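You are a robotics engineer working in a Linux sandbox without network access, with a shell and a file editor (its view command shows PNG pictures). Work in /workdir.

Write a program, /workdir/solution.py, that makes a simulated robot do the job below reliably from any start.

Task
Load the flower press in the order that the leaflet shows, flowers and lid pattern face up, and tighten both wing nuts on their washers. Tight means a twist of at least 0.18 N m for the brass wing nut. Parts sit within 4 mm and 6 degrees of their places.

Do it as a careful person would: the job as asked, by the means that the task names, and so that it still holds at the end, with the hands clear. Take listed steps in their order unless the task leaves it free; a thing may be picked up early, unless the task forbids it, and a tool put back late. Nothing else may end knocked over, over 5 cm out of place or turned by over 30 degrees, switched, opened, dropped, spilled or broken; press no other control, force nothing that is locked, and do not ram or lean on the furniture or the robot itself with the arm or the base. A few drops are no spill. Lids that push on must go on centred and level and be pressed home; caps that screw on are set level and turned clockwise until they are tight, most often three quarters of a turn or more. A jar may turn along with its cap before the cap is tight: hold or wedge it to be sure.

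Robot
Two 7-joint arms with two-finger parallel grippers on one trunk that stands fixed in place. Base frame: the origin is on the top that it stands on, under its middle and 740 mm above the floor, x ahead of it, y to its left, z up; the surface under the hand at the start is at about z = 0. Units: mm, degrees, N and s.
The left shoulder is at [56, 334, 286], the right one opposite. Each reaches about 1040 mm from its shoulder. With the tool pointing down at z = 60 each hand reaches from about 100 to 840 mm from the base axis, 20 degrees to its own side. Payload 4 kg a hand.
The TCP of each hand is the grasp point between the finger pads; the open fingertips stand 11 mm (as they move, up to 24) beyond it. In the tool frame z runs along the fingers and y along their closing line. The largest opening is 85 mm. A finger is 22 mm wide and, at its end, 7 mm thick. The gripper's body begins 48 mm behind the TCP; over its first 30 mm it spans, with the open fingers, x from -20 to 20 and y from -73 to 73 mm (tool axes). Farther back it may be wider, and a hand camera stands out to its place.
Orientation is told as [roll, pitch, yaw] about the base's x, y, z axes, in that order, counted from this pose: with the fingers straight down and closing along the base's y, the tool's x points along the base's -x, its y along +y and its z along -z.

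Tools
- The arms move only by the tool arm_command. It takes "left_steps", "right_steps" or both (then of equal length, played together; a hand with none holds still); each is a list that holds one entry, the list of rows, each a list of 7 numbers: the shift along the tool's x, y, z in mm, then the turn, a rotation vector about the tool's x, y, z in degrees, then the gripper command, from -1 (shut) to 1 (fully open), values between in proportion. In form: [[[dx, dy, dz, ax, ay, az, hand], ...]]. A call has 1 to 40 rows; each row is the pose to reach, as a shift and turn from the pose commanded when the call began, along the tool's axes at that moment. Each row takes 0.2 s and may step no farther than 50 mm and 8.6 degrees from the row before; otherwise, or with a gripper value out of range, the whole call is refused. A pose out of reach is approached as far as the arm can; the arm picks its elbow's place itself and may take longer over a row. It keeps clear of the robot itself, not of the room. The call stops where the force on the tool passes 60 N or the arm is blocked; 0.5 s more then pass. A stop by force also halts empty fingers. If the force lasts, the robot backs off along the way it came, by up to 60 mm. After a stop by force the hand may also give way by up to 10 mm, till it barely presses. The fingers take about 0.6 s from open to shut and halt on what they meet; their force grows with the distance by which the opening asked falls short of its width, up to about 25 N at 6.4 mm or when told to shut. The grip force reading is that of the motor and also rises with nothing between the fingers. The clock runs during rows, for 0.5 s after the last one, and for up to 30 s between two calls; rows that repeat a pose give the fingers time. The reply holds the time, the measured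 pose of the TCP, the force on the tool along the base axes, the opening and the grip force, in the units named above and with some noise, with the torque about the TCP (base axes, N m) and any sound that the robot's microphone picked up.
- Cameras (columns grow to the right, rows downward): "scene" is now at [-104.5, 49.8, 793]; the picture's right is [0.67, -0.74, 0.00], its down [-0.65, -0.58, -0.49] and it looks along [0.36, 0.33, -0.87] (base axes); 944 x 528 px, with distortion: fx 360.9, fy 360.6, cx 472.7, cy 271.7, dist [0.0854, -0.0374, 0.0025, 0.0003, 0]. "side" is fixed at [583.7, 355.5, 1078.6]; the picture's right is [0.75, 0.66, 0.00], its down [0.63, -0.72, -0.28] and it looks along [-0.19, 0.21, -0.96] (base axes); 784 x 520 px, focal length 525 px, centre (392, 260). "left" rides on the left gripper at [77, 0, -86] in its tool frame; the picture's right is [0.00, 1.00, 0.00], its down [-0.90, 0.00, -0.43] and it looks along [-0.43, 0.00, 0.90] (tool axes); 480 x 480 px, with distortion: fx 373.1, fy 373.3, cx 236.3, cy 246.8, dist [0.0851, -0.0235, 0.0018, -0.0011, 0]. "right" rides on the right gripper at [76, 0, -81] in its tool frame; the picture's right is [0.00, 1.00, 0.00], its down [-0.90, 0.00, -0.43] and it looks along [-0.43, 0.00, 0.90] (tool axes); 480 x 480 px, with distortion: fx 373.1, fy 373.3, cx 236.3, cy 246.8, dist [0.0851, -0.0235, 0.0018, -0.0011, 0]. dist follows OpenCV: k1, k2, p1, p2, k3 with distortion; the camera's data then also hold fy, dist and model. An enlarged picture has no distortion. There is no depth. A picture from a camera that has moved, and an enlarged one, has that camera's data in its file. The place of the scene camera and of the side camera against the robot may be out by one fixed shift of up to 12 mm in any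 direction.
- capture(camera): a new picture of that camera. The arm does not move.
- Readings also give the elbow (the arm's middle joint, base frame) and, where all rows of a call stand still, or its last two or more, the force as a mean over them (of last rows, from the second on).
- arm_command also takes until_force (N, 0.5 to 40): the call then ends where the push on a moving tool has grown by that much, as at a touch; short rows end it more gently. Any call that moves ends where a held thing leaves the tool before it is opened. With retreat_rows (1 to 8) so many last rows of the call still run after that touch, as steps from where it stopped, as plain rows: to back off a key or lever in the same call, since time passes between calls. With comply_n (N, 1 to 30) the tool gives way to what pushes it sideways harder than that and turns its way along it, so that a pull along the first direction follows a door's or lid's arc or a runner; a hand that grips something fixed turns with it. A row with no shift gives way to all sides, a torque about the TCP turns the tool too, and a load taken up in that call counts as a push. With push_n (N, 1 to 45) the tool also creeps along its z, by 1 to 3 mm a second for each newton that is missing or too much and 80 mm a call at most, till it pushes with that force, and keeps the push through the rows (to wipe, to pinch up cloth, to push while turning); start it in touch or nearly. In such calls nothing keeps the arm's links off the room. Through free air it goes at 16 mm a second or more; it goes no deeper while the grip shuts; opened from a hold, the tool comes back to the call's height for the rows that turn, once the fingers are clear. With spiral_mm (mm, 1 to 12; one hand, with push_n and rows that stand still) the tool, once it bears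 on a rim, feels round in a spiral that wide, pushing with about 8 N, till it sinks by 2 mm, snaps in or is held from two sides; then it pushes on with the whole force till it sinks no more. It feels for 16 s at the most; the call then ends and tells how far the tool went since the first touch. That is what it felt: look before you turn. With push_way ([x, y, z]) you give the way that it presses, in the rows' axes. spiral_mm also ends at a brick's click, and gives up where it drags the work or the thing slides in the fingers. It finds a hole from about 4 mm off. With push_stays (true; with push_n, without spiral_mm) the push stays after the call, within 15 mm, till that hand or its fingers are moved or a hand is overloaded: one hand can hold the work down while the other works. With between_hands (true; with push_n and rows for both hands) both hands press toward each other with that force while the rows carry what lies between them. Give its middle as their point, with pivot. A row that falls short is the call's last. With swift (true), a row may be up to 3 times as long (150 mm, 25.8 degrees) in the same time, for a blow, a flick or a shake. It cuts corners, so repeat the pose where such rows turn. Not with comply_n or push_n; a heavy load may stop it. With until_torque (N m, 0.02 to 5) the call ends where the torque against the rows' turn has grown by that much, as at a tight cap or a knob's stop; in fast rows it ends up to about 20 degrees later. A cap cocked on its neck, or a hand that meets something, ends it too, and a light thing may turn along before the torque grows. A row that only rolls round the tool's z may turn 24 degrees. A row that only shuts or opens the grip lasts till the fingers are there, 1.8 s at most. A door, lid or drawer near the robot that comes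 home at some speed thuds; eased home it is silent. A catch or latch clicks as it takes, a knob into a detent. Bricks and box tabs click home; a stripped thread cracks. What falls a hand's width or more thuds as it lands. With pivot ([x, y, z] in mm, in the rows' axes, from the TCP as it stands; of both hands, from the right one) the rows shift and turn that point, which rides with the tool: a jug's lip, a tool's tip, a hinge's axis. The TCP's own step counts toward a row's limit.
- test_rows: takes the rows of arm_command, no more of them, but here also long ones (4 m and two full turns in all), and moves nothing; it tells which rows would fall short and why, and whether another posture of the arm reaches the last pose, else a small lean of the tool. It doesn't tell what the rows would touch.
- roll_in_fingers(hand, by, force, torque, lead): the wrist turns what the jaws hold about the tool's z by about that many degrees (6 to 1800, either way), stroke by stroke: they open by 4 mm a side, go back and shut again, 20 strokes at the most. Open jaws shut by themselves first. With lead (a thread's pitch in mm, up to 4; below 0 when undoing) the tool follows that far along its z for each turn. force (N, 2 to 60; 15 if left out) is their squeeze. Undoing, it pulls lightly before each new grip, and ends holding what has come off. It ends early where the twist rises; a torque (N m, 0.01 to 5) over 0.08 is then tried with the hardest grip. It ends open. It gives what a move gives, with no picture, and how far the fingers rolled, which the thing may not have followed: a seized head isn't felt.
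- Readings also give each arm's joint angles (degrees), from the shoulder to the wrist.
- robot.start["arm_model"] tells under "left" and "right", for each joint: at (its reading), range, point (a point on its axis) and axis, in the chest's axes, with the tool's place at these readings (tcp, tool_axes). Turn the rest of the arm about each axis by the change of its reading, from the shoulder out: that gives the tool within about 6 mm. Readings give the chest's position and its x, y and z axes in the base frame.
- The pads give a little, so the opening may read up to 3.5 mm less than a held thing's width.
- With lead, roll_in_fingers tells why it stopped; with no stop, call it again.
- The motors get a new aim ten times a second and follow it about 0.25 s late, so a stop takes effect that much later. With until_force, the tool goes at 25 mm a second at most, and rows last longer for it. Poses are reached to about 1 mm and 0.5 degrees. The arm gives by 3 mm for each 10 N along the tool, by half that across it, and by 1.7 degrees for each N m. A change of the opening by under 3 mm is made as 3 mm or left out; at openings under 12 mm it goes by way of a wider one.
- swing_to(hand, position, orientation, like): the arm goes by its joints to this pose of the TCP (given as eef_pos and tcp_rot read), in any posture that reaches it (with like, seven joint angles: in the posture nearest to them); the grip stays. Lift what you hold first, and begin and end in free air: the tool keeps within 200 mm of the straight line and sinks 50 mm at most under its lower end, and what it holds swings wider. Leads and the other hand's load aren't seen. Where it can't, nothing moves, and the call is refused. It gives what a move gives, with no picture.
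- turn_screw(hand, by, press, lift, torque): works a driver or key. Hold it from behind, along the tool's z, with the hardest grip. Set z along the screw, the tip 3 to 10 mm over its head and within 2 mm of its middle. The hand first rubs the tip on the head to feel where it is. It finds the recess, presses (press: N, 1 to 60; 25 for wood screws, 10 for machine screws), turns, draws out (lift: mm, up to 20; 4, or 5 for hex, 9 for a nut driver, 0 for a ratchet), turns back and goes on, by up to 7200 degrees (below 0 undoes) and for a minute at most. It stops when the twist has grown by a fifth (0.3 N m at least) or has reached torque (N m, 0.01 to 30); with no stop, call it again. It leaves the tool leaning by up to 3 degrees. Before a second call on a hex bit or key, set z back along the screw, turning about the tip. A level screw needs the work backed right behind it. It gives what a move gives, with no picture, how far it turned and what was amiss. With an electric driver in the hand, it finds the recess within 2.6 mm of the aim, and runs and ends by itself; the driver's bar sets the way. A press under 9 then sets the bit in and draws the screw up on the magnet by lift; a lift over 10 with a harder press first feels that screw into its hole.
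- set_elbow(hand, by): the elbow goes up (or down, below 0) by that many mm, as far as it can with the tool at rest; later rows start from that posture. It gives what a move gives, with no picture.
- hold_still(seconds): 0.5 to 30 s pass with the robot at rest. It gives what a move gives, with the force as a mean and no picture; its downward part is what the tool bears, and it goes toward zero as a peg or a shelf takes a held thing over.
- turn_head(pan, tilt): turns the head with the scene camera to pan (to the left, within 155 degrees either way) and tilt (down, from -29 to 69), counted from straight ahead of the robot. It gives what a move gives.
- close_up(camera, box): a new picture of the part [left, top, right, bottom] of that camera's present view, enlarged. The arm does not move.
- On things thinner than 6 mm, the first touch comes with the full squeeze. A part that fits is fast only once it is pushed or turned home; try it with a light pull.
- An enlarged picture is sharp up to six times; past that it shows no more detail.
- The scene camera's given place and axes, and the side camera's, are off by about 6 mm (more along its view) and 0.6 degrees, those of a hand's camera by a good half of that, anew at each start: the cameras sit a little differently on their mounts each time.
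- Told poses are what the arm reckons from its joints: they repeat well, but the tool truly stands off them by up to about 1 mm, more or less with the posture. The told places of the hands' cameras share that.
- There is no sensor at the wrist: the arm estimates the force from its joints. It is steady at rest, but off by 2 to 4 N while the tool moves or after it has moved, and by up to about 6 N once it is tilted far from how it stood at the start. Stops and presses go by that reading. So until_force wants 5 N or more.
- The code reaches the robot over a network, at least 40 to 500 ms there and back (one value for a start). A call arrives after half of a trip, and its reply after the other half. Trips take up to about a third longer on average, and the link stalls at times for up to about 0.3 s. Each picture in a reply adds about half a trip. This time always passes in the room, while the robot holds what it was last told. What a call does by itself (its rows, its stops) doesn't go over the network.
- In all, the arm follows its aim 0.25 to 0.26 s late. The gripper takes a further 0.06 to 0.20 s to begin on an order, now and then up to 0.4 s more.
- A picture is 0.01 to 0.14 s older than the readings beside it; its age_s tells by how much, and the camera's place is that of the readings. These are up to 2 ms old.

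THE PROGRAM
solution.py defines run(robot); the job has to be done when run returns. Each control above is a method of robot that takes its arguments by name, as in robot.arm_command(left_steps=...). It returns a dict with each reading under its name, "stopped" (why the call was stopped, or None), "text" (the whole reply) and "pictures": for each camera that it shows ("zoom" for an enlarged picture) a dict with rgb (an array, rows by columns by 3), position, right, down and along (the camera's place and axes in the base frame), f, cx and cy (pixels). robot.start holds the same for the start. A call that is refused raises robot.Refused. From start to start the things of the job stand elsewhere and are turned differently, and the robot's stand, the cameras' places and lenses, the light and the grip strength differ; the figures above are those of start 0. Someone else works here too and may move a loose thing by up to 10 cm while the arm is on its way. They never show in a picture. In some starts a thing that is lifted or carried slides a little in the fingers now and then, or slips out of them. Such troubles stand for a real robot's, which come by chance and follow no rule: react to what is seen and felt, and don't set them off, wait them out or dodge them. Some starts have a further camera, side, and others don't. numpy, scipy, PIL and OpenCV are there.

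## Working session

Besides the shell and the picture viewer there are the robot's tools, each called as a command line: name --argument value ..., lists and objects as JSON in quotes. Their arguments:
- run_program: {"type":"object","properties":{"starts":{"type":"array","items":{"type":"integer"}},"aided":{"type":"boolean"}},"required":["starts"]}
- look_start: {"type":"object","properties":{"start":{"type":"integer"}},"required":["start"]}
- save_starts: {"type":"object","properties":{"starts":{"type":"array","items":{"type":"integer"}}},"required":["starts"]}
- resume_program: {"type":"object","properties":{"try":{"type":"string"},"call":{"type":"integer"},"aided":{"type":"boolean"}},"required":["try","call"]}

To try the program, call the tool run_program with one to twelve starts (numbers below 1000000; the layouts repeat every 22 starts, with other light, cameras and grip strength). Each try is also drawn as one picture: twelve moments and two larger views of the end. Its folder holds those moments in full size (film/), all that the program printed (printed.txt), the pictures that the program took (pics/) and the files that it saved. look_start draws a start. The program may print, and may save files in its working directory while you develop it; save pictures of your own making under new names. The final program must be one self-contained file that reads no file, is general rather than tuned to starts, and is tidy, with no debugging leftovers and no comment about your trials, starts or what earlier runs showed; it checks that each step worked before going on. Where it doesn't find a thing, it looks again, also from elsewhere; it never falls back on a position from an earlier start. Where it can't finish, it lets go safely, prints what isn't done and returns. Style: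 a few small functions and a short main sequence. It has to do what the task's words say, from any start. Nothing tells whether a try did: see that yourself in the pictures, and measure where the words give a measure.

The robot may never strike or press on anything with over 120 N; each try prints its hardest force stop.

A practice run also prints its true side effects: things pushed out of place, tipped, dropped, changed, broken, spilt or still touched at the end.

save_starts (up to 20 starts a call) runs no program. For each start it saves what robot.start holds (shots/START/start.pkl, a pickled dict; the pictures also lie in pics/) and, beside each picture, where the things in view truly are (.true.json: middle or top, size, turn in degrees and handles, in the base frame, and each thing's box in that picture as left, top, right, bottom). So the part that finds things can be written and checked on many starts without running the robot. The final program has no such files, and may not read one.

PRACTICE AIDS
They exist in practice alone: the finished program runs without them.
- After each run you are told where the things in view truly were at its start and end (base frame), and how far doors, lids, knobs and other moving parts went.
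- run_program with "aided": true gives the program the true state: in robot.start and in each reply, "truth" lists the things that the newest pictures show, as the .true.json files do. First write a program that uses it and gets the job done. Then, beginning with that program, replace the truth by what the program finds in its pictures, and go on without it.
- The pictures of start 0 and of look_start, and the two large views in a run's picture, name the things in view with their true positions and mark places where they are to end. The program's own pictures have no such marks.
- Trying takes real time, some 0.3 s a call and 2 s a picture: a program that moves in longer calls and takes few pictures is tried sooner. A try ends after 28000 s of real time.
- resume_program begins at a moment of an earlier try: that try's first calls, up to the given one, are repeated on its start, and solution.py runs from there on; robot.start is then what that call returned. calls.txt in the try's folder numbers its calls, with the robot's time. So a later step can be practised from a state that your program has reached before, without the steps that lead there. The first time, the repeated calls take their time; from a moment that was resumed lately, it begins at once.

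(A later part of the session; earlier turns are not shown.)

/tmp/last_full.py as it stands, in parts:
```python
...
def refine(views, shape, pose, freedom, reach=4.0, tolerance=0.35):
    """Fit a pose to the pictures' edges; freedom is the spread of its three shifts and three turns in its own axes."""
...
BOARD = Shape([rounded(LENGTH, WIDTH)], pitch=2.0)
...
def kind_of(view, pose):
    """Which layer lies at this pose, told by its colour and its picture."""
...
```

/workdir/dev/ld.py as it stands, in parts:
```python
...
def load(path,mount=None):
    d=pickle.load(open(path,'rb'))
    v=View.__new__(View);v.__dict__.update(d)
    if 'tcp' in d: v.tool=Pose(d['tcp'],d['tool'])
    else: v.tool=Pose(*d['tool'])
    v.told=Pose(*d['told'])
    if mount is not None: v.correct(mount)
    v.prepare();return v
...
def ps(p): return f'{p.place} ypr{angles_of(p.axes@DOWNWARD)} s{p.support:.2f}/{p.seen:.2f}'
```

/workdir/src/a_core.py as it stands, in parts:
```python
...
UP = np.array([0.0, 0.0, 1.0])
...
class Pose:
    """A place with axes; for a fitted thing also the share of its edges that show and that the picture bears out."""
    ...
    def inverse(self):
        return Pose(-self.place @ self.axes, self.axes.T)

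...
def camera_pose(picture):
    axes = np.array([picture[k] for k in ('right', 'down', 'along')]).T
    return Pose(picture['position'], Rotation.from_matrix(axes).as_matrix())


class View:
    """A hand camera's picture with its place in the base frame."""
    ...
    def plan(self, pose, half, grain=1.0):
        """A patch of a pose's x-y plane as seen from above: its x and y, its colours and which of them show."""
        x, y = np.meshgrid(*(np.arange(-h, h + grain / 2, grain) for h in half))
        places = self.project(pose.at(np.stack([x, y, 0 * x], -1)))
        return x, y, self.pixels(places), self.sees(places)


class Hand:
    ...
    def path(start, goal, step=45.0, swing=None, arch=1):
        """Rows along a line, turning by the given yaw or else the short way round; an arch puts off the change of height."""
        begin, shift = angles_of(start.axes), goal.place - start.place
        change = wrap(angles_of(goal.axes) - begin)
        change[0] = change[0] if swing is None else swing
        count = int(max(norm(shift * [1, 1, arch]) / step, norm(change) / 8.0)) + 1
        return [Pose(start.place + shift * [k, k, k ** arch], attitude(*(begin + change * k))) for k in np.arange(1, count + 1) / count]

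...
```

```bash
cd /workdir && cat src/h_nuts.py; cat dev/dbg.py dev/mk.py dev/inj.py dev/x8.py
```

```text
# Standing a wing nut up and setting it on its bolt

def settled(bench, view, nut):
    """The nut's pose slid along the line of sight until it rests on the surface that it is nearest to."""
    low = nut.at(NUT_CORNERS)[:, 2].min()
    drop = min((level - low for level in (0, DECK, bench.press.place[2] + bench.top)), key=abs)
    return Pose(view.slid(nut.place, nut.place[2] + drop), nut.axes) if abs(drop) < 3 else nut


def measure_nut(bench, nut):
    """The loose nut near this pose, seen from where the hand is."""
    close = close_look(bench, nut.at(NUT_MIDDLE), 32)
    seen = nut_in(close, nut.at(NUT_MIDDLE), 12, nut)
    log('nut', ps(seen))
    if seen.support < 0.8:
        save(close, 'nutbad', guess=_pl(nut))
    expect(seen.support > 0.6, 'the nut is not where it was')
    return settled(bench, close, seen if seen.axes[:, 0] @ nut.axes[:, 0] > 0 else seen.turned(UP * 180))


def close_in(bench, nut, grip_for):
    """Hover a little way behind the grip for a nut, and measure the nut until both agree."""
    for _ in range(3):
        grip = grip_for(nut)
        expect(bench.hand.ease(grip) > -3, 'the nut is out of reach as it lies')
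        bench.hand.travel(grip @ Pose([0, 0, -50]))
        nut = measure_nut(bench, nut)
        change = grip.inverse() @ grip_for(nut)
        if norm(change.place) < 6 and norm(turn_of(change.axes)) < 8:
            return nut
        expect(norm(turn_of(change.axes)) < 30, 'the nut does not lie as it did')
    raise Trouble('the nut does not keep still')


def top_grip(nut, twist):
    """The grip from above, turned by this much from the line of the wings; also the width and the depth that it takes."""
    corners, axes = nut.at(NUT_CORNERS), attitude(nut.yaw + 90 + twist)
    across = corners @ axes[:, 1]
    middle = (corners[across < across.min() + 1].mean(0) + corners[across > across.max() - 1].mean(0)) / 2
    tips = max(corners[:, 2].min() + 0.5, middle[2] - 8)
    return Pose([*middle[:2], tips + finger_length(np.ptp(across))], axes), np.ptp(across), middle[2] - tips


def best_twist(bench, nut, twists):
    """The twist whose grip clears the press and has not failed before, as near to the line of the wings as may be."""
    def worth(twist):
        grip, width, _ = top_grip(nut, twist)
        links = grip.at(block([-20, 0, 20], np.linspace(-1, 1, 13) * (width / 2 + 42), [0]))
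        room = min(bench.clearance(links), 5) if nut.place[2] < bench.top - 5 else 5
        return 10 * room - 20 * bench.missed_with(grip) + bench.merit(grip) - abs(wrap(twist, 180)) / 20

    return max(twists, key=worth)


def take_from_above(bench, nut, twists):
    twist = best_twist(bench, nut, twists)
    log('twist', twist)
    bench.hand.grip(top_grip(nut, twist)[1] + 10)
    nut = close_in(bench, nut, lambda nut: top_grip(nut, twist)[0])
    grip, width, depth = top_grip(nut, twist)
    bench.pinch(nut, NUT_CORNERS, grip, width, depth - 1)


def leaning_grip(nut):
    """The grip on a lying nut's wing tips from which the hand can stand it up."""
    corner = Pose(nut.at(UP * 14.5), attitude(bearing(nut.axes[:, 2]), 50)).lifted_to(nut.at(NUT_CORNERS)[:, 2].min() + 1)
    return corner @ Pose([11, 0, -finger_length(SPAN)])


def over_lid(bench, end, axes):
    """The tool's pose with these axes that holds the nut just over the middle of the lid, a little towards one end."""
    nut = Pose([0, 0, 0], axes) @ bench.held
    fingertips = block([-11, 11], [0], [finger_length(bench.hand.gap)]) @ axes.T
    low = np.vstack([nut.at(NUT_CORNERS), fingertips])[:, 2].min()
    return Pose(bench.press.at([15 * end, 0, bench.top + 0.6 - low]) - nut.at(NUT_MIDDLE) * [1, 1, 0], axes)


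def set_down(bench, pose):
    """Lower the held nut to the lid, let it go and draw back; tell how it was laid and how it lies."""
    hand = bench.hand
    hand.travel(pose + UP * 20)
    hand.feel(hand.trimmed(pose), 6)
    say(hand, 'set down')
    expect(bench.holds(), 'the nut has slipped out of the fingers')
    laid = hand.now @ bench.held
    bench.release(SPAN + 11)
    hand.move(hand.aim @ Pose([0, 0, -45]), step=15)
    return laid, measure_nut(bench, laid)


def lay_on_lid(bench, end, nut):
    """Bring a nut to the lid: upright, or lying with its wings level and to a side from which the hand can lean in."""
    def worth(pose):
        laid = pose @ bench.held
        grips = [leaning_grip(Pose(laid.place, spin(play) @ laid.axes)) for play in (-20, 20) if laid.tilt > 45]
        return min(bench.merit(grip) for grip in grips + [pose]) + sum(bench.hand.ease(grip) for grip in grips) / 100

    for _ in range(4):
        take_from_above(bench, nut, range(0, 360, 30))
        bench.find_press()
        held = Pose([0, 0, 0], attitude(0)) @ bench.held
        lean = np.clip(held.tilt - 92, 0, 30) * -np.sign(held.axes[0, 2]) if bench.hand.gap > SPAN - 2 else 0
        laid, nut = set_down(bench, max((over_lid(bench, end, attitude(yaw, lean)) for yaw in range(0, 360, 10)), key=worth))
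        if nut.tilt < 15 or nut.tilt < 104 and nut.axes[:, 2] @ laid.axes[:, 2] > 0.93:
            return nut
    raise Trouble('the nut does not lie as it is laid')


def stand_up(bench, end, nut):
    """Take a nut that lies on the lid with the hand leaning one way, and set it down with the hand leaning the other."""
    nut = close_in(bench, nut, leaning_grip)
    bench.pinch(nut, NUT_CORNERS, leaning_grip(nut), SPAN, 2.5)
    check_part(bench, NUT)
    yaw, lean, _ = angles_of(bench.hand.aim.axes)
    lean = max(lean - (bench.hand.aim @ bench.held).tilt + 10, -40)
    poses = (over_lid(bench, end, attitude(yaw + k, lean)) for k in sorted(range(-180, 180, 15), key=abs))
    _, nut = set_down(bench, max(poses, key=bench.merit))
    expect(nut.tilt < 15, 'the nut did not stay upright')
    return nut


def fit_nut(bench, end):
    """Find a wing nut, get it upright and set it on a bolt."""
    if bench.left_at is not None and nut_on(bench, end):
        return
    nut, _ = find_part(bench, end, brass_spots, nut_in, NUT_MIDDLE, 36)
    nut = lay_on_lid(bench, end, nut)
    take_from_above(bench, stand_up(bench, end, nut) if nut.tilt > 45 else nut, (0, 180))
    check_part(bench, NUT)
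    expect((bench.hand.aim @ bench.held).tilt < 15, 'the nut did not stay upright')
    bench.bolts_bare = False
    put_on_bolt(bench, end, NUT, LEAD_IN - 0.4)
    expect(nut_on(bench, end), 'the nut does not stand on the bolt')


def nut_on(bench, end):
    """The nut that stands on this bolt, or None."""
    view = bench.find_press()
    guess = bench.bolt(end, BOLT_TOP - LEAD_IN - 3)
    nut = nut_in(bench.hand.enlarge(view, guess.at(NUT_MIDDLE), 28), guess.at(NUT_MIDDLE), 6)
    log('NUT ON?', ps(nut), nut.place - guess.place)
    return nut if nut.support > 0.6 and nut.tilt < 8 and nut.gap_to(guess) < 3 and nut.place[2] < BOLT_TOP - 2 else None


# Tightening

PUSH, TIGHT, LEAST_TIGHT = 40.0, 0.40, 0.27


def on_wings(nut, turned=0.0, depth=-1.5, lean=(0, 0, 0)):
    """The tool's pose with the wings between the fingertips, which are aimed this far under the top of the hub."""
    hub = Pose(nut.place + UP * (HUB_HEIGHT - depth), turn(lean) @ attitude(nut.yaw - turned))
    return hub @ Pose([0, 0, -finger_length(4)])


def reach_over(bench, end):
    """Measure the nut on a bolt from close by, and bring the open fingers round it with half a turn to go."""
    hand, nut = bench.hand, nut_on(bench, end)
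    expect(nut, 'there is no nut on the bolt')
    flip = max((0, 180), key=lambda flip: min(hand.ease(on_wings(nut, flip + turned)) for turned in range(0, 181, 15)))
    nut = nut.turned(UP * flip)
    hand.grip(SPAN + 11)
    hand.travel(on_wings(nut) + UP * 45)
    nut = refine([close_look(bench, nut.at(NUT_MIDDLE), 26)], NUT, nut, (2, 2, 2, 2, 2, 4), 2.5, 0.25)
    log('over', ps(nut))
    expect(nut.support > 0.6, 'the nut is not where it was')
    nut = Pose(nut.place, spin(nut.yaw))
    hand.sink(on_wings(nut))
    return nut


def shut_on_wings(hand):
    hand.grip(0)
    expect(2 < hand.gap < 6, 'the fingers have not shut on the wings')


def let_go_of_wings(hand, nut, turned):
    """Take the weight off before opening, and open wide before rising."""
    hand.move(on_wings(nut, turned, 1), step=6)
    hand.grip(SPAN + 11)


def swing_back(hand, nut):
    """Go back by half a turn with the fingers open; tell the nut's pose one stroke further down."""
    nut, turned = nut + UP * -PITCH / 2, wrap(nut.yaw - angles_of(hand.aim.axes)[0] - 90) + 90
    hand.play([on_wings(nut, angle) for angle in (*np.linspace(turned, 0, 9), 0)])
    return nut


def free_stroke(hand, nut):
    """Half a turn of a nut that runs freely, under a light push that keeps the press still."""
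    shut_on_wings(hand)
    hand.play([on_wings(nut, turned, 5.5) for turned in (0, *np.linspace(0, 180, 9), 180)])
    say(hand, 'free')
    let_go_of_wings(hand, nut, 180)


def follow_press(bench):
    """Look past the fingers at the lid; tell by how much the press has turned since it was last seen."""
    lid = bench.press + UP * bench.top
    seen = refine([bench.hand.look()], BOARD, lid, (3, 3, 0, 0, 0, 4), 6, 0.8)
    log('   lid', round(wrap(seen.yaw - lid.yaw), 1), round(seen.support, 2), round(seen.seen, 2))
    if seen.support < 0.9:
        return 0.0
    bench.press = seen + UP * -bench.top
    return abs(wrap(seen.yaw - lid.yaw))


def firm_stroke(bench, end, nut, twists):
    """Up to half a turn in small steps, noting the twist; tell whether the nut is tight.

    The hand bears down hard and leans towards the far end of the press, so that the table's friction holds it."""
    hand, give, lean = bench.hand, np.zeros(3), bench.press.axes[:, 1] * -3 * end
    follow_press(bench)
    shut_on_wings(hand)
    try:
        for turned in [0] * 5 + list(range(10, 181, 10)):
            give += (hand.force - UP * PUSH) / [3, 3, 4] * (0.3 if turned else 1)
            expect(not hand.move(on_wings(nut, turned, 0, lean) + give, step=4), 'the hand was stopped on the nut')
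            twists += [hand.torque[2]] if turned else []
            log('  firm', turned, hand.force, hand.torque[2], give, hand.gap, round(wrap(angles_of(hand.now.axes)[0] - nut.yaw + turned), 1))
            if np.mean(twists[-3:]) > TIGHT:
                return True
            if turned and turned % 20 == 0 and follow_press(bench) > 4:
                expect(np.mean(twists[-3:]) > LEAST_TIGHT, 'the press turns along before the nut is tight')
                return True
        return False
    finally:
        hand.move(on_wings(nut, turned - 10, 0, lean) + give)
        let_go_of_wings(hand, nut, turned - 10)


def tighten_nut(bench, end):
    """Run a nut down its bolt and tighten it on its washer."""
    hand, twists = bench.hand, [0.0, 0.0]
    nut = reach_over(bench, end)
    seat = bench.press.place[2] + bench.top + WASHER_THICKNESS
    while min(nut.place[2], BOLT_TOP - LEAD_IN) > seat + 1.7 * PITCH:
        free_stroke(hand, nut)
        follow_press(bench)
        nut = swing_back(hand, nut)
    ck(bench, f'rundown{end}')
    for _ in range(7):
        if firm_stroke(bench, end, nut, twists):
            nut = nut_on(bench, end)
            expect(nut and nut.place[2] < seat + 2, 'the nut does not sit down on its washer')
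            return print(f'A wing nut is tight at {np.mean(twists[-3:]):.2f} N m.')
        nut = swing_back(hand, nut)
    raise Trouble('the nut does not get tight')


import pickle as _pk
np.set_printoptions(precision=2,suppress=True,linewidth=200)
_N=[0]
def save(view,name,**extra):
    _N[0]+=1
    d={k:v for k,v in view.__dict__.items() if k not in('colour','clear')}
    d.update(tool=(view.tool.place,view.tool.axes),told=(view.told.place,view.told.axes),**extra)
    _pk.dump(d,open(f'v{_N[0]:03d}_{name}.pkl','wb'))
LOG=open('log.txt','w')
def log(*a):
    print(*a,file=LOG,flush=True)
def ps(p): return f'{p.place} ypr{angles_of(p.axes@DOWNWARD)} s{p.support:.2f}/{p.seen:.2f}'
def say(h,tag):
    log(f"{h.reply['time']:.0f}s",tag,h.now.place,angles_of(h.now.axes).round(1),'err',h.now.place-h.aim.place,'gap',h.gap,'F',h.force,'T',h.torque,'q',h.joints.round().astype(int),(h.reply["stopped"] or "")[:100],"OOR"*("out of reach" in h.reply["text"]))
def _pl(p): return None if p is None else [p.place.tolist(),np.asarray(p.axes).tolist()]
def _up(p): return None if p is None else Pose(p[0],np.array(p[1]))
def ck(b,name):
    h=b.hand
    d=dict(side=h.side,shoulder=h.shoulder.tolist(),mount=h.mount.tolist(),camera=_pl(h.camera),aim=_pl(h.aim),aim_gap=h.aim_gap,time=h.reply['time'],bench={})
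    for k,v in b.__dict__.items():
        if isinstance(v,Pose): d['bench'][k]=('P',_pl(v))
        elif isinstance(v,set): d['bench'][k]=('V',v)
        elif isinstance(v,np.ndarray): d['bench'][k]=('A',v.tolist())
        elif isinstance(v,(int,float,str,type(None))): d['bench'][k]=('V',float(v) if isinstance(v,float) else v)
    h.note(h.robot.hold_still(seconds=0.5))
    d['time']=h.reply['time']
    open(f'ck_{name}.txt','w').write(repr(d))
def resume(robot,d):
    h=Hand.__new__(Hand);h.robot=robot;h.side=d['side'];h.sign=1 if h.side=='left' else -1
    h.shoulder=np.array(d['shoulder']);h.burden=np.zeros((1,3));h.mount=np.array(d['mount']);h.camera=_up(d['camera'])
    h.note(robot.hold_still(seconds=0.5));h.aim=_up(d['aim']) or h.now;h.aim_gap=d['aim_gap']
    b=Bench(h)
    for k,(t,v) in d['bench'].items(): setattr(b,k,_up(v) if t=='P' else np.array(v) if t=='A' else v)
    return b
import sys,glob
src=''.join(open(f).read() for f in sorted(glob.glob('/workdir/src/*.py')))+open('/workdir/dev/dbg.py').read()
if len(sys.argv)>2:
    txt=open(f'/workdir/runs/{sys.argv[2]}/ck_{sys.argv[3]}.txt').read()
    src+='STATE='+txt+'\n'
    import numpy as np
    t=eval(txt)['time']
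    calls=[l.split() for l in open(f'/workdir/runs/{sys.argv[2]}/calls.txt') if l[0].isdigit()]
    c=[l for l in calls if l[3]=='hold_still' and abs(float(l[1])-t)<0.6]
    print('resume at',c)
if sys.argv[1]!='-': src+=open(f'/workdir/dev/{sys.argv[1]}.py').read()
open('/workdir/solution.py','w').write(src)
import zlib
class Inj:
    """dev only: lets the held thing fall at a random row of the carry"""
    def __init__(s,robot):
        s.r=robot; s.count=None; s.rng=np.random.default_rng(zlib.crc32(robot.start['pictures']['scene']['rgb'].tobytes())+SEED)
    def __getattr__(s,k): return getattr(s.r,k)
    def arm_command(s,**kw):
        key=[k for k in kw if k.endswith('_steps')][0]; rows=kw[key][0]; side=key.split('_')[0]
        if s.count is not None and rows[0][6]==-1 and s.bench.holds() and len(rows)>4 and 'until_force' not in kw:
            if s.count<len(rows)-2:
                k=s.count; s.count=None; op=min((s.bench.hand.gap+22)/42.5-1,1)
                rows=rows[:k]+[r[:6]+[op] for r in rows[k:k+2]]
                s.r.arm_command(**{key:[rows]})
                s.r.hold_still(seconds=0.5)
                rep=dict(s.r.arm_command(**{key:[[[0,0,0,0,0,0,-1]]]}))
                rep['stopped']='injected: the held thing left the tool'
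                log('INJECT',k,rep[side+'_eef_pos'])
                return rep
            s.count-=len(rows)-2
        return s.r.arm_command(**kw)
SEED=0
import zlib
class Inj:
    """dev only: lets the held thing fall at a random row of the carry"""
    def __init__(s,robot):
        s.r=robot; s.count=None; s.rng=np.random.default_rng(zlib.crc32(robot.start['pictures']['scene']['rgb'].tobytes())+SEED)
    def __getattr__(s,k): return getattr(s.r,k)
    def arm_command(s,**kw):
        key=[k for k in kw if k.endswith('_steps')][0]; rows=kw[key][0]; side=key.split('_')[0]
        if s.count is not None and rows[0][6]==-1 and s.bench.holds() and len(rows)>4 and 'until_force' not in kw:
            if s.count<len(rows)-2:
                k=s.count; s.count=None; op=min((s.bench.hand.gap+22)/42.5-1,1)
                rows=rows[:k]+[r[:6]+[op] for r in rows[k:k+2]]
                s.r.arm_command(**{key:[rows]})
                s.r.hold_still(seconds=0.5)
                rep=dict(s.r.arm_command(**{key:[[[0,0,0,0,0,0,-1]]]}))
                rep['stopped']='injected: the held thing left the tool'
                log('INJECT',k,rep[side+'_eef_pos'])
                return rep
            s.count-=len(rows)-2
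        return s.r.arm_command(**kw)
SEED=0
def run(robot):
    robot=Inj(robot)
    side = 'left' if robot.start['pictures']['scene']['along'][1] > 0 else 'right'
    bench = robot.bench = Bench(Hand(robot, side))
    steps = steps_of_job(bench)
    while steps:
        n=steps[0][0]
        robot.count=int(robot.rng.integers(2,14)) if 'washer' in n else int(robot.rng.integers(2,50)) if 'set on' in n else None
        if not achieve(bench, steps[0][1]): break
        log('DONE', steps[0][0], bench.hand.reply['time'])
        steps.pop(0)
        ck(bench, f'left{len(steps)}')
    bench.look_at(bench.press.place,380)
```

```bash
cd /workdir; cat dev/ld.py dev/ed.py dev/summ.py dev/mont.py dev/firm.py; ls runs | tail -30
```

```text
import sys,glob,pickle,numpy as np,cv2,os,time
sys.path.insert(0,'/workdir/dev')
from mont import mont
np.set_printoptions(precision=2,suppress=True,linewidth=200)
for _f in sorted(glob.glob('/workdir/src/*.py')): exec(compile(open(_f).read(),_f,'exec'))
def log(*a): print(*a)
def load(path,mount=None):
    d=pickle.load(open(path,'rb'))
    v=View.__new__(View);v.__dict__.update(d)
    if 'tcp' in d: v.tool=Pose(d['tcp'],d['tool'])
    else: v.tool=Pose(*d['tool'])
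    v.told=Pose(*d['told'])
    if mount is not None: v.correct(mount)
    v.prepare();return v
def bgr(v): return np.ascontiguousarray(v.rgb[:,:,::-1])
def draw(v,shape,pose,im=None,col=(0,255,0),up=1):
    if im is None:
        im=bgr(v);im[v.clear==0]=im[v.clear==0]//4*3+np.array([0,0,40],np.uint8)
        im=cv2.resize(im,None,fx=up,fy=up,interpolation=cv2.INTER_CUBIC)
    if pose is not None:
        pts,_=shape.edges(v,pose)
        for u in ((v.project(pose.at(pts))+.5)*up-.5).round().astype(int):
            if 0<=u[0]<im.shape[1] and 0<=u[1]<im.shape[0]: im[u[1],u[0]]=col
    return im
def ps(p): return f'{p.place} ypr{angles_of(p.axes@DOWNWARD)} s{p.support:.2f}/{p.seen:.2f}'
def sub(f,a,b):
    s=open('/workdir/src/'+f).read(); assert s.count(a)==1,(f,a[:60],s.count(a)); open('/workdir/src/'+f,'w').write(s.replace(a,b))
def between(f,a,b,new):
    "replace from the start of a up to (not including) b"
    s=open('/workdir/src/'+f).read(); assert s.count(a)==1,(f,a,s.count(a)); i=s.index(a); j=s.index(b,i+len(a)) if b else len(s)
    open('/workdir/src/'+f,'w').write(s[:i]+new+s[j:])
import pickle,json,glob,os,sys
def things(n):
    out=[]
    for f in glob.glob(f'shots/{n}/pics/*.true.json'):
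        for t in json.load(open(f))['things']:
            if not any(o['name']==t['name'] and o['centre']==t['centre'] for o in out): out.append(t)
    return out
if __name__=='__main__':
  for n in map(int,sys.argv[1:]):
    if not os.path.exists(f'shots/{n}/start.pkl'): continue
    s=pickle.load(open(f'shots/{n}/start.pkl','rb'))
    print('==',n,list(s['pictures']),s['left_eef_pos'],s['left_tcp_rot'],s['right_eef_pos'],s['right_tcp_rot'],s['text'].split('\n')[-1],s['pictures']['scene']['position'],s['chest position'])
    for t in sorted([t for t in things(n) if 'size' in t],key=lambda t:t['name']):
        print('   ',t['name'][:22].ljust(22),[int(x) for x in t['centre']],[int(x) for x in t['size']],t['yaw'],t['tilt'],t['foot_top_z'])
import cv2,sys,numpy as np,os
def mont(files,cols,w,out,labels=None):
    ims=[]
    for i,f in enumerate(files):
        im=cv2.imread(f) if isinstance(f,str) else f
        im=cv2.resize(im,(w,int(im.shape[0]*w/im.shape[1])),interpolation=cv2.INTER_AREA if w<im.shape[1] else cv2.INTER_CUBIC)
        cv2.putText(im,labels[i] if labels else (os.path.basename(f) if isinstance(f,str) else str(i)),(4,16),0,0.5,(0,0,255),2)
        ims.append(im)
    h=max(i.shape[0] for i in ims)
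    rows=(len(ims)+cols-1)//cols
    M=np.zeros((rows*h,cols*w,3),np.uint8)
    for i,im in enumerate(ims):
        M[i//cols*h:i//cols*h+im.shape[0],i%cols*w:i%cols*w+w]=im
    cv2.imwrite(out,M)
if __name__=='__main__':
    mont(sys.argv[4:],int(sys.argv[2]),int(sys.argv[3]),sys.argv[1])
import re,sys
for f in sys.argv[1:]:
    out=[]
    for l in open(f):
        m=re.match(r'\s+firm (\d+) \[([^]]*)\] (\S+) \[[^]]*\] (\S+) (\S+)',l)
        if m:
            if m[1]!='0': out.append(f'{m[1]}:{float(m[3]):.2f}')
            elif out[-1:]!=['|']: out.append('|')
        m=re.match(r'\s+lid (\S+) (\S+)',l)
        if m: out.append(f'[{m[1]}/{m[2]}]')
        if l.startswith('DONE tighten') or l.startswith('TROUBLE') and out:
            print(f[5:16],l.strip()[:40],' '.join(out[-46:]));out=[]
030_start6
031_start6
032_start1
032_start10
032_start11
032_start12
032_start2
032_start3
032_start4
032_start9
033_start12
033_start13
033_start14
033_start17
033_start18
033_start9
034_start12
034_start13
034_start19
034_start20
034_start9
035_start10
035_start2
035_start6
036_start14
036_start17
036_start21
036_start38
036_start5
036_start8
```

```bash
cd /workdir && ls runs/036_start17 | head -50 | tr '\n' ' '; ls runs/036_start17/pics | wc -l; ls runs/036_start17/pics | tail -30 | tr '\n' ' '; python dev/firm.py runs/036_start17/log.txt runs/036_start5/log.txt runs/036_start8/log.txt | cut -c1-600
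```

```text
calls.txt ck_left0.txt ck_left1.txt ck_left10.txt ck_left11.txt ck_left12.txt ck_left13.txt ck_left14.txt ck_left2.txt ck_left3.txt ck_left4.txt ck_left5.txt ck_left6.txt ck_left7.txt ck_left8.txt ck_left9.txt ck_rundown-1.txt ck_rundown1.txt film film.png log.txt pics printed.txt solution.py v001_tipbad.pkl v002_nutbad.pkl 754
920_left.json 920_left.png 926_left.json 926_left.png 932_left.json 932_left.png 938_left.json 938_left.png 944_left.json 944_left.png 951_left.json 951_left.png 957_left.json 957_left.png 963_left.json 963_left.png 969_left.json 969_left.png 975_left.json 975_left.png 978_left.json 978_left.png 987_left.json 987_left.png 991_left.json 991_left.png 994_left.json 994_left.png 997_left.json 997_left.png 036_start17 DONE tighten the first wing nut 1000.8 [0.8/0.97] 50:-0.15 60:-0.05 [0.0/1.0] 70:-0.14 80:-0.05 [0.0/0.96] 90:-0.04 100:0.01 [-0.1/0.98] 110:-0.03 120:-0.24 [2.6/0.66] 130:-0.09 140:-0.09 [2.8/0.7] 150:-0.20 160:-0.03 [-0.3/0.87] 170:-0.17 180:-0.01 [-0.2/0.83] [-0.3/0.69] | 10:-0.06 20:0.13 [-0.9/0.66] 30:0.12 40:0.11 [-2.2/0.97] 50:0.14 60:0.39 [-0.3/1.0] 70:0.53 80:0.16 [-1.5/1.0] 90:0.36 100:0.40 [-3.3/0.97] 110:0.28 120:0.41 [4.3/0.45] 130:0.33 140:0.45 [4.9/0.26] 150:0.52
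036_start17 DONE tighten the second wing nut 1375.9 [0.2/0.99] | 10:-0.26 20:-0.40 [0.2/0.9] 30:-0.34 40:-0.29 [-0.1/0.77] 50:-0.30 60:0.09 [-0.2/0.91] 70:-0.11 80:-0.33 [5.9/0.61] 90:-0.29 100:-0.16 [-0.5/0.82] 110:0.04 120:-0.18 [-3.7/0.74] 130:-0.17 140:-0.12 [-4.9/0.74] 150:-0.15 160:-0.09 [-3.7/0.86] 170:-0.11 180:-0.12 [-4.8/0.66] [0.1/0.98] | 10:-0.05 20:-0.15 [-0.6/0.91] 30:-0.02 40:0.02 [-0.1/0.81] 50:0.19 60:0.00 [-0.6/0.91] 70:0.20 80:0.26 [-0.7/0.93] 90:0.29 100:0.56 [-6.9/0.95]
036_start5/ DONE tighten the first wing nut 736.6 160:-0.10 [4.8/0.71] 170:-0.01 180:-0.01 [2.8/0.78] [-0.2/0.96] | 10:0.09 20:0.03 [-0.1/0.99] 30:0.05 40:0.01 [-0.2/0.94] 50:-0.01 60:0.07 [0.1/1.0] 70:-0.02 80:-0.05 [0.0/1.0] 90:0.01 100:-0.02 [0.2/0.97] 110:0.05 120:-0.01 [-0.2/0.98] 130:0.04 140:0.07 [4.7/0.66] 150:0.05 160:-0.04 [4.5/0.68] 170:-0.16 180:0.02 [4.5/0.65] [0.1/0.97] | 10:0.14 20:0.20 [-1.4/0.7] 30:0.19 40:0.19 [-1.4/0.58] 50:0.34 60:0.39 [-1.5/1.0] 70:0.54
036_start5/ DONE tighten the second wing nut 1074.4 140:0.06 [-0.0/0.98] 150:0.07 160:0.00 [0.1/0.9] 170:0.00 180:0.06 [-0.3/0.9] [9.0/0.48] | 10:0.07 20:0.05 [2.8/0.62] 30:0.00 40:0.07 [-2.5/0.64] 50:0.07 60:0.11 [-0.1/0.63] 70:0.10 80:0.07 [3.1/0.48] 90:0.08 100:0.07 [-0.2/0.91] 110:0.06 120:0.13 [-0.4/0.89] 130:0.11 140:0.04 [-0.3/1.0] 150:0.14 160:0.15 [0.2/0.92] 170:0.07 180:0.16 [-0.4/0.78] [1.8/0.6] | 10:0.24 20:0.33 [-1.1/0.67] 30:0.35 40:0.49 [0.1/0.63] 50:0.44
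036_start8/ DONE tighten the first wing nut 781.3 [-0.5/0.58] 150:0.04 160:0.04 [-2.4/0.67] 170:0.01 180:-0.03 [3.7/0.6] [1.6/0.77] | 10:0.05 20:0.02 [-1.5/0.79] 30:0.08 40:0.08 [0.2/0.88] 50:0.07 60:0.13 [1.5/0.89] 70:0.03 80:0.11 [0.3/0.91] 90:0.00 100:0.03 [-0.0/0.83] 110:0.05 120:-0.01 [0.1/0.72] 130:-0.01 140:0.09 [-0.4/0.96] 150:0.02 160:0.00 [-0.2/0.85] 170:0.06 180:0.09 [-0.6/0.92] [0.5/0.98] | 10:0.19 20:0.26 [4.7/0.59] 30:0.28 40:0.41 [-1.2/1.0] 50:0.31 60:0.49
036_start8/ DONE tighten the second wing nut 1123.3 [-2.8/0.99] [0.4/0.98] [0.0/0.81] | 10:0.02 20:0.14 [-0.1/1.0] 30:-0.03 40:0.01 [3.1/0.77] 50:0.01 60:-0.02 [0.3/0.71] 70:-0.01 80:0.00 [1.5/0.87] 90:0.11 100:0.03 [-0.2/1.0] 110:0.02 120:-0.02 [-0.0/1.0] 130:0.09 140:0.12 [0.1/0.97] 150:0.17 160:0.10 [0.0/0.9] 170:0.15 180:0.11 [-0.1/0.97] [-0.6/0.98] | 10:0.14 20:0.04 [-0.3/1.0] 30:0.26 40:0.22 [-0.2/0.91] 50:0.33 60:0.37 [-0.0/0.99] 70:0.30 80:0.46 [-0.4/0.92] 90:0.45
```

```bash
cd /workdir && python dev/mont.py view/a.png 4 380 runs/036_start17/pics/{920,938,951,969,978,987,991,997}_left.png; cat runs/036_start17/pics/938_left.json | head -c 900; echo; tail -30 runs/036_start17/calls.txt | cut -c1-150
```

```text
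{"position": [464.2, 364.2, 180.6], "right": [-0.7666, 0.6422, -0.0008], "down": [0.5793, 0.6922, 0.4304], "along": [0.277, 0.3295, -0.9026], "f": 373.1, "cx": 236.3, "cy": 246.8, "fy": 373.3, "dist": [0.0851, -0.0235, 0.0018, -0.0011, 0], "model": "radial", "age_s": 0.034}
957 1348.0 s arm_command
958 1349.5 s arm_command
959 1350.8 s arm_command
960 1351.8 s arm_command
961 1352.9 s arm_command
962 1354.0 s arm_command
963 1355.3 s arm_command
964 1356.7 s arm_command
965 1356.9 s capture
966 1358.3 s arm_command
967 1359.6 s arm_command
968 1359.7 s capture
969 1361.1 s arm_command
970 1362.4 s arm_command
971 1362.5 s capture
972 1363.9 s arm_command
973 1365.2 s arm_command
974 1365.4 s capture
975 1366.8 s arm_command
976 1368.1 s arm_command
977 1368.3 s capture
978 1369.7 s arm_command
979 1371.4 s arm_command
980 1372.7 s arm_command
981 1375.9 s arm_command
982 1376.1 s capture
983 1376.4 s close_up
984 1379.0 s hold_still
985 1381.3 s arm_command
986 1381.5 s capture
```

View /workdir/view/a.png

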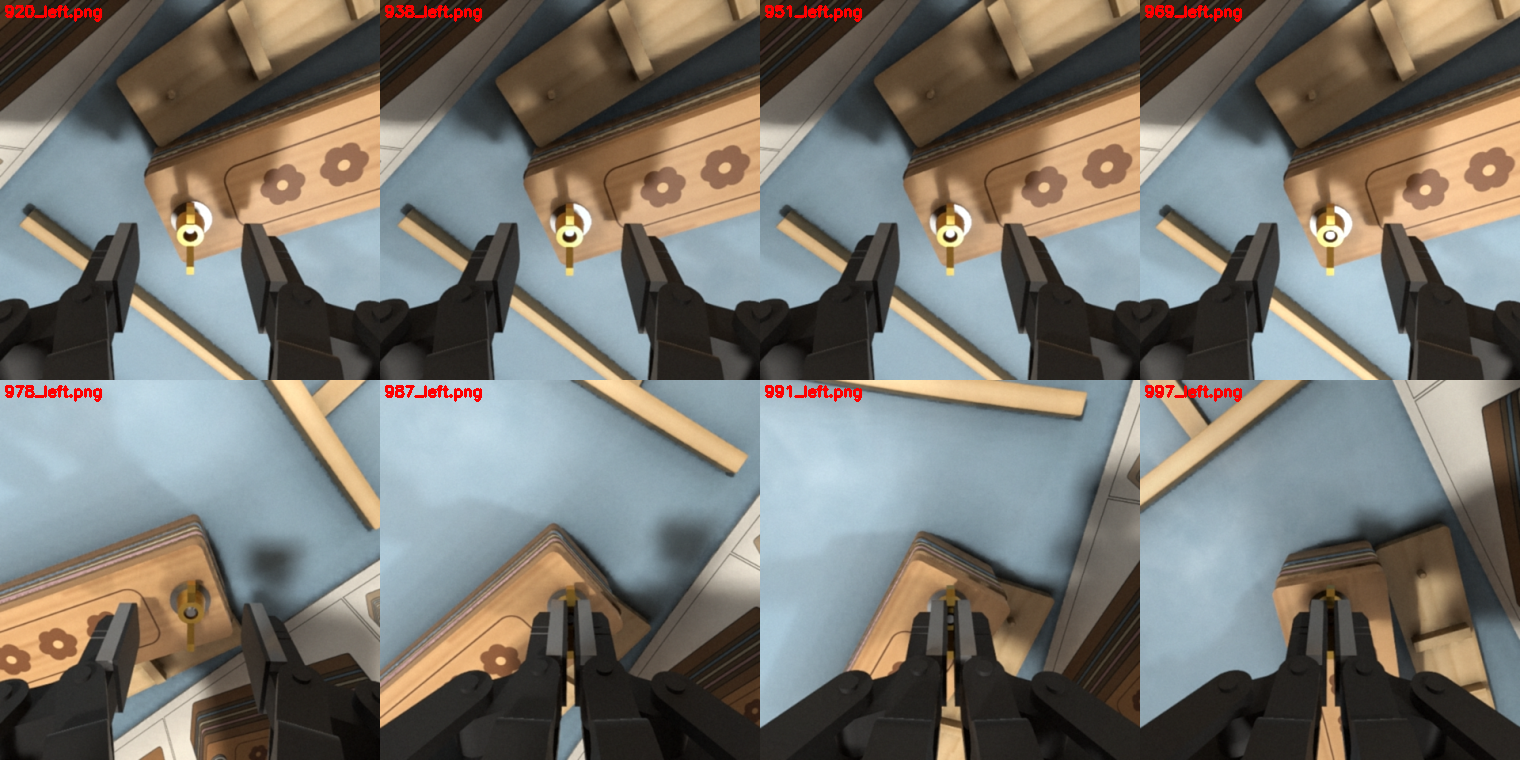

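```bash
cd /workdir && cat >> dev/ld.py <<'EOF'
import json
def ckd(run,name): return eval(open(f'/workdir/runs/{run}/ck_{name}.txt').read())
def upp(p): return Pose(p[0],np.array(p[1]))
def pic(run,name,gap,d):
    j=json.load(open(f'/workdir/runs/{run}/pics/{name}.json')); j['rgb']=cv2.imread(f'/workdir/runs/{run}/pics/{name}.png')[:,:,::-1].copy()
    class H: pass
    h=H();h.gap=gap;h.camera=upp(d['camera']);h.mount=np.array(d['mount']);h.now=camera_pose(j)@h.camera.inverse()
    return View(j,h)
EOF
cat > dev/t40.py <<'EOF'
exec(open('dev/ld.py').read())
ims=[]
for run in ('036_start5','036_start8','036_start17'):
    d=ckd(run,'left6'); press=upp(d['bench']['press'][1]); top=d['bench']['top'][1]
    calls=[l.split() for l in open(f'runs/{run}/calls.txt') if l[0].isdigit()]
    fs=sorted(glob.glob(f'runs/{run}/pics/*_{d["side"]}.json'),key=lambda f:int(os.path.basename(f).split('_')[0]))
    best=None
    for f in fs:
        j=json.load(open(f))
        if np.hypot(*(np.array(j['position'])-press.place)[:2])>70 or not 200<j['position'][2]<260: continue
        v=pic(run,os.path.basename(f)[:-5],68,d)
        if kind_of(v,press+UP*top)=='lid': best=v;break
    lid=refine([best],BOARD,press+UP*top,(2,2,2,0,0,2),2,0.5);print(f,ps(lid),top)
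    x,y,c,s=best.plan(lid,(90,30),0.125)
    im=np.ascontiguousarray(c[:,:,::-1].astype(np.uint8));ims.append(im)
    g=c.mean(2)
    prof=g[:,(np.abs(x[0])>8)&(np.abs(x[0])<19)].mean(1); ys=y[:,0]
    for sg in(-1,1):
        m=(ys*sg>12)&(ys*sg<24); print('y',ys[m][np.argmin(prof[m])],end=' ')
    prof=g[np.abs(y[:,0])<8].mean(0); xs=x[0]
    for sg in(-1,1):
        m=(xs*sg>45)&(xs*sg<64); print('x',xs[m][np.argmin(prof[m])],end=' ')
    print()
cv2.imwrite('view/a.png',np.vstack(ims)[::1])
EOF
python dev/t40.py
```

```text
runs/036_start5/pics/291_left.json [420.51 506.54  52.87] ypr[-0.34  0.    0.  ] s0.99/1.00 52.599999999999994
y -17.0 y 17.125 x -52.5 x 52.375 
runs/036_start8/pics/296_left.json [402.98 486.94  52.85] ypr[174.58   0.     0.  ] s0.98/1.00 52.599999999999994
y -17.0 y 17.375 x -52.625 x 52.25 
runs/036_start17/pics/303_left.json [444.48 497.85  52.62] ypr[21.77  0.    0.  ] s0.99/1.00 52.599999999999994
y -17.25 y 17.125 x -52.5 x 52.375 
```

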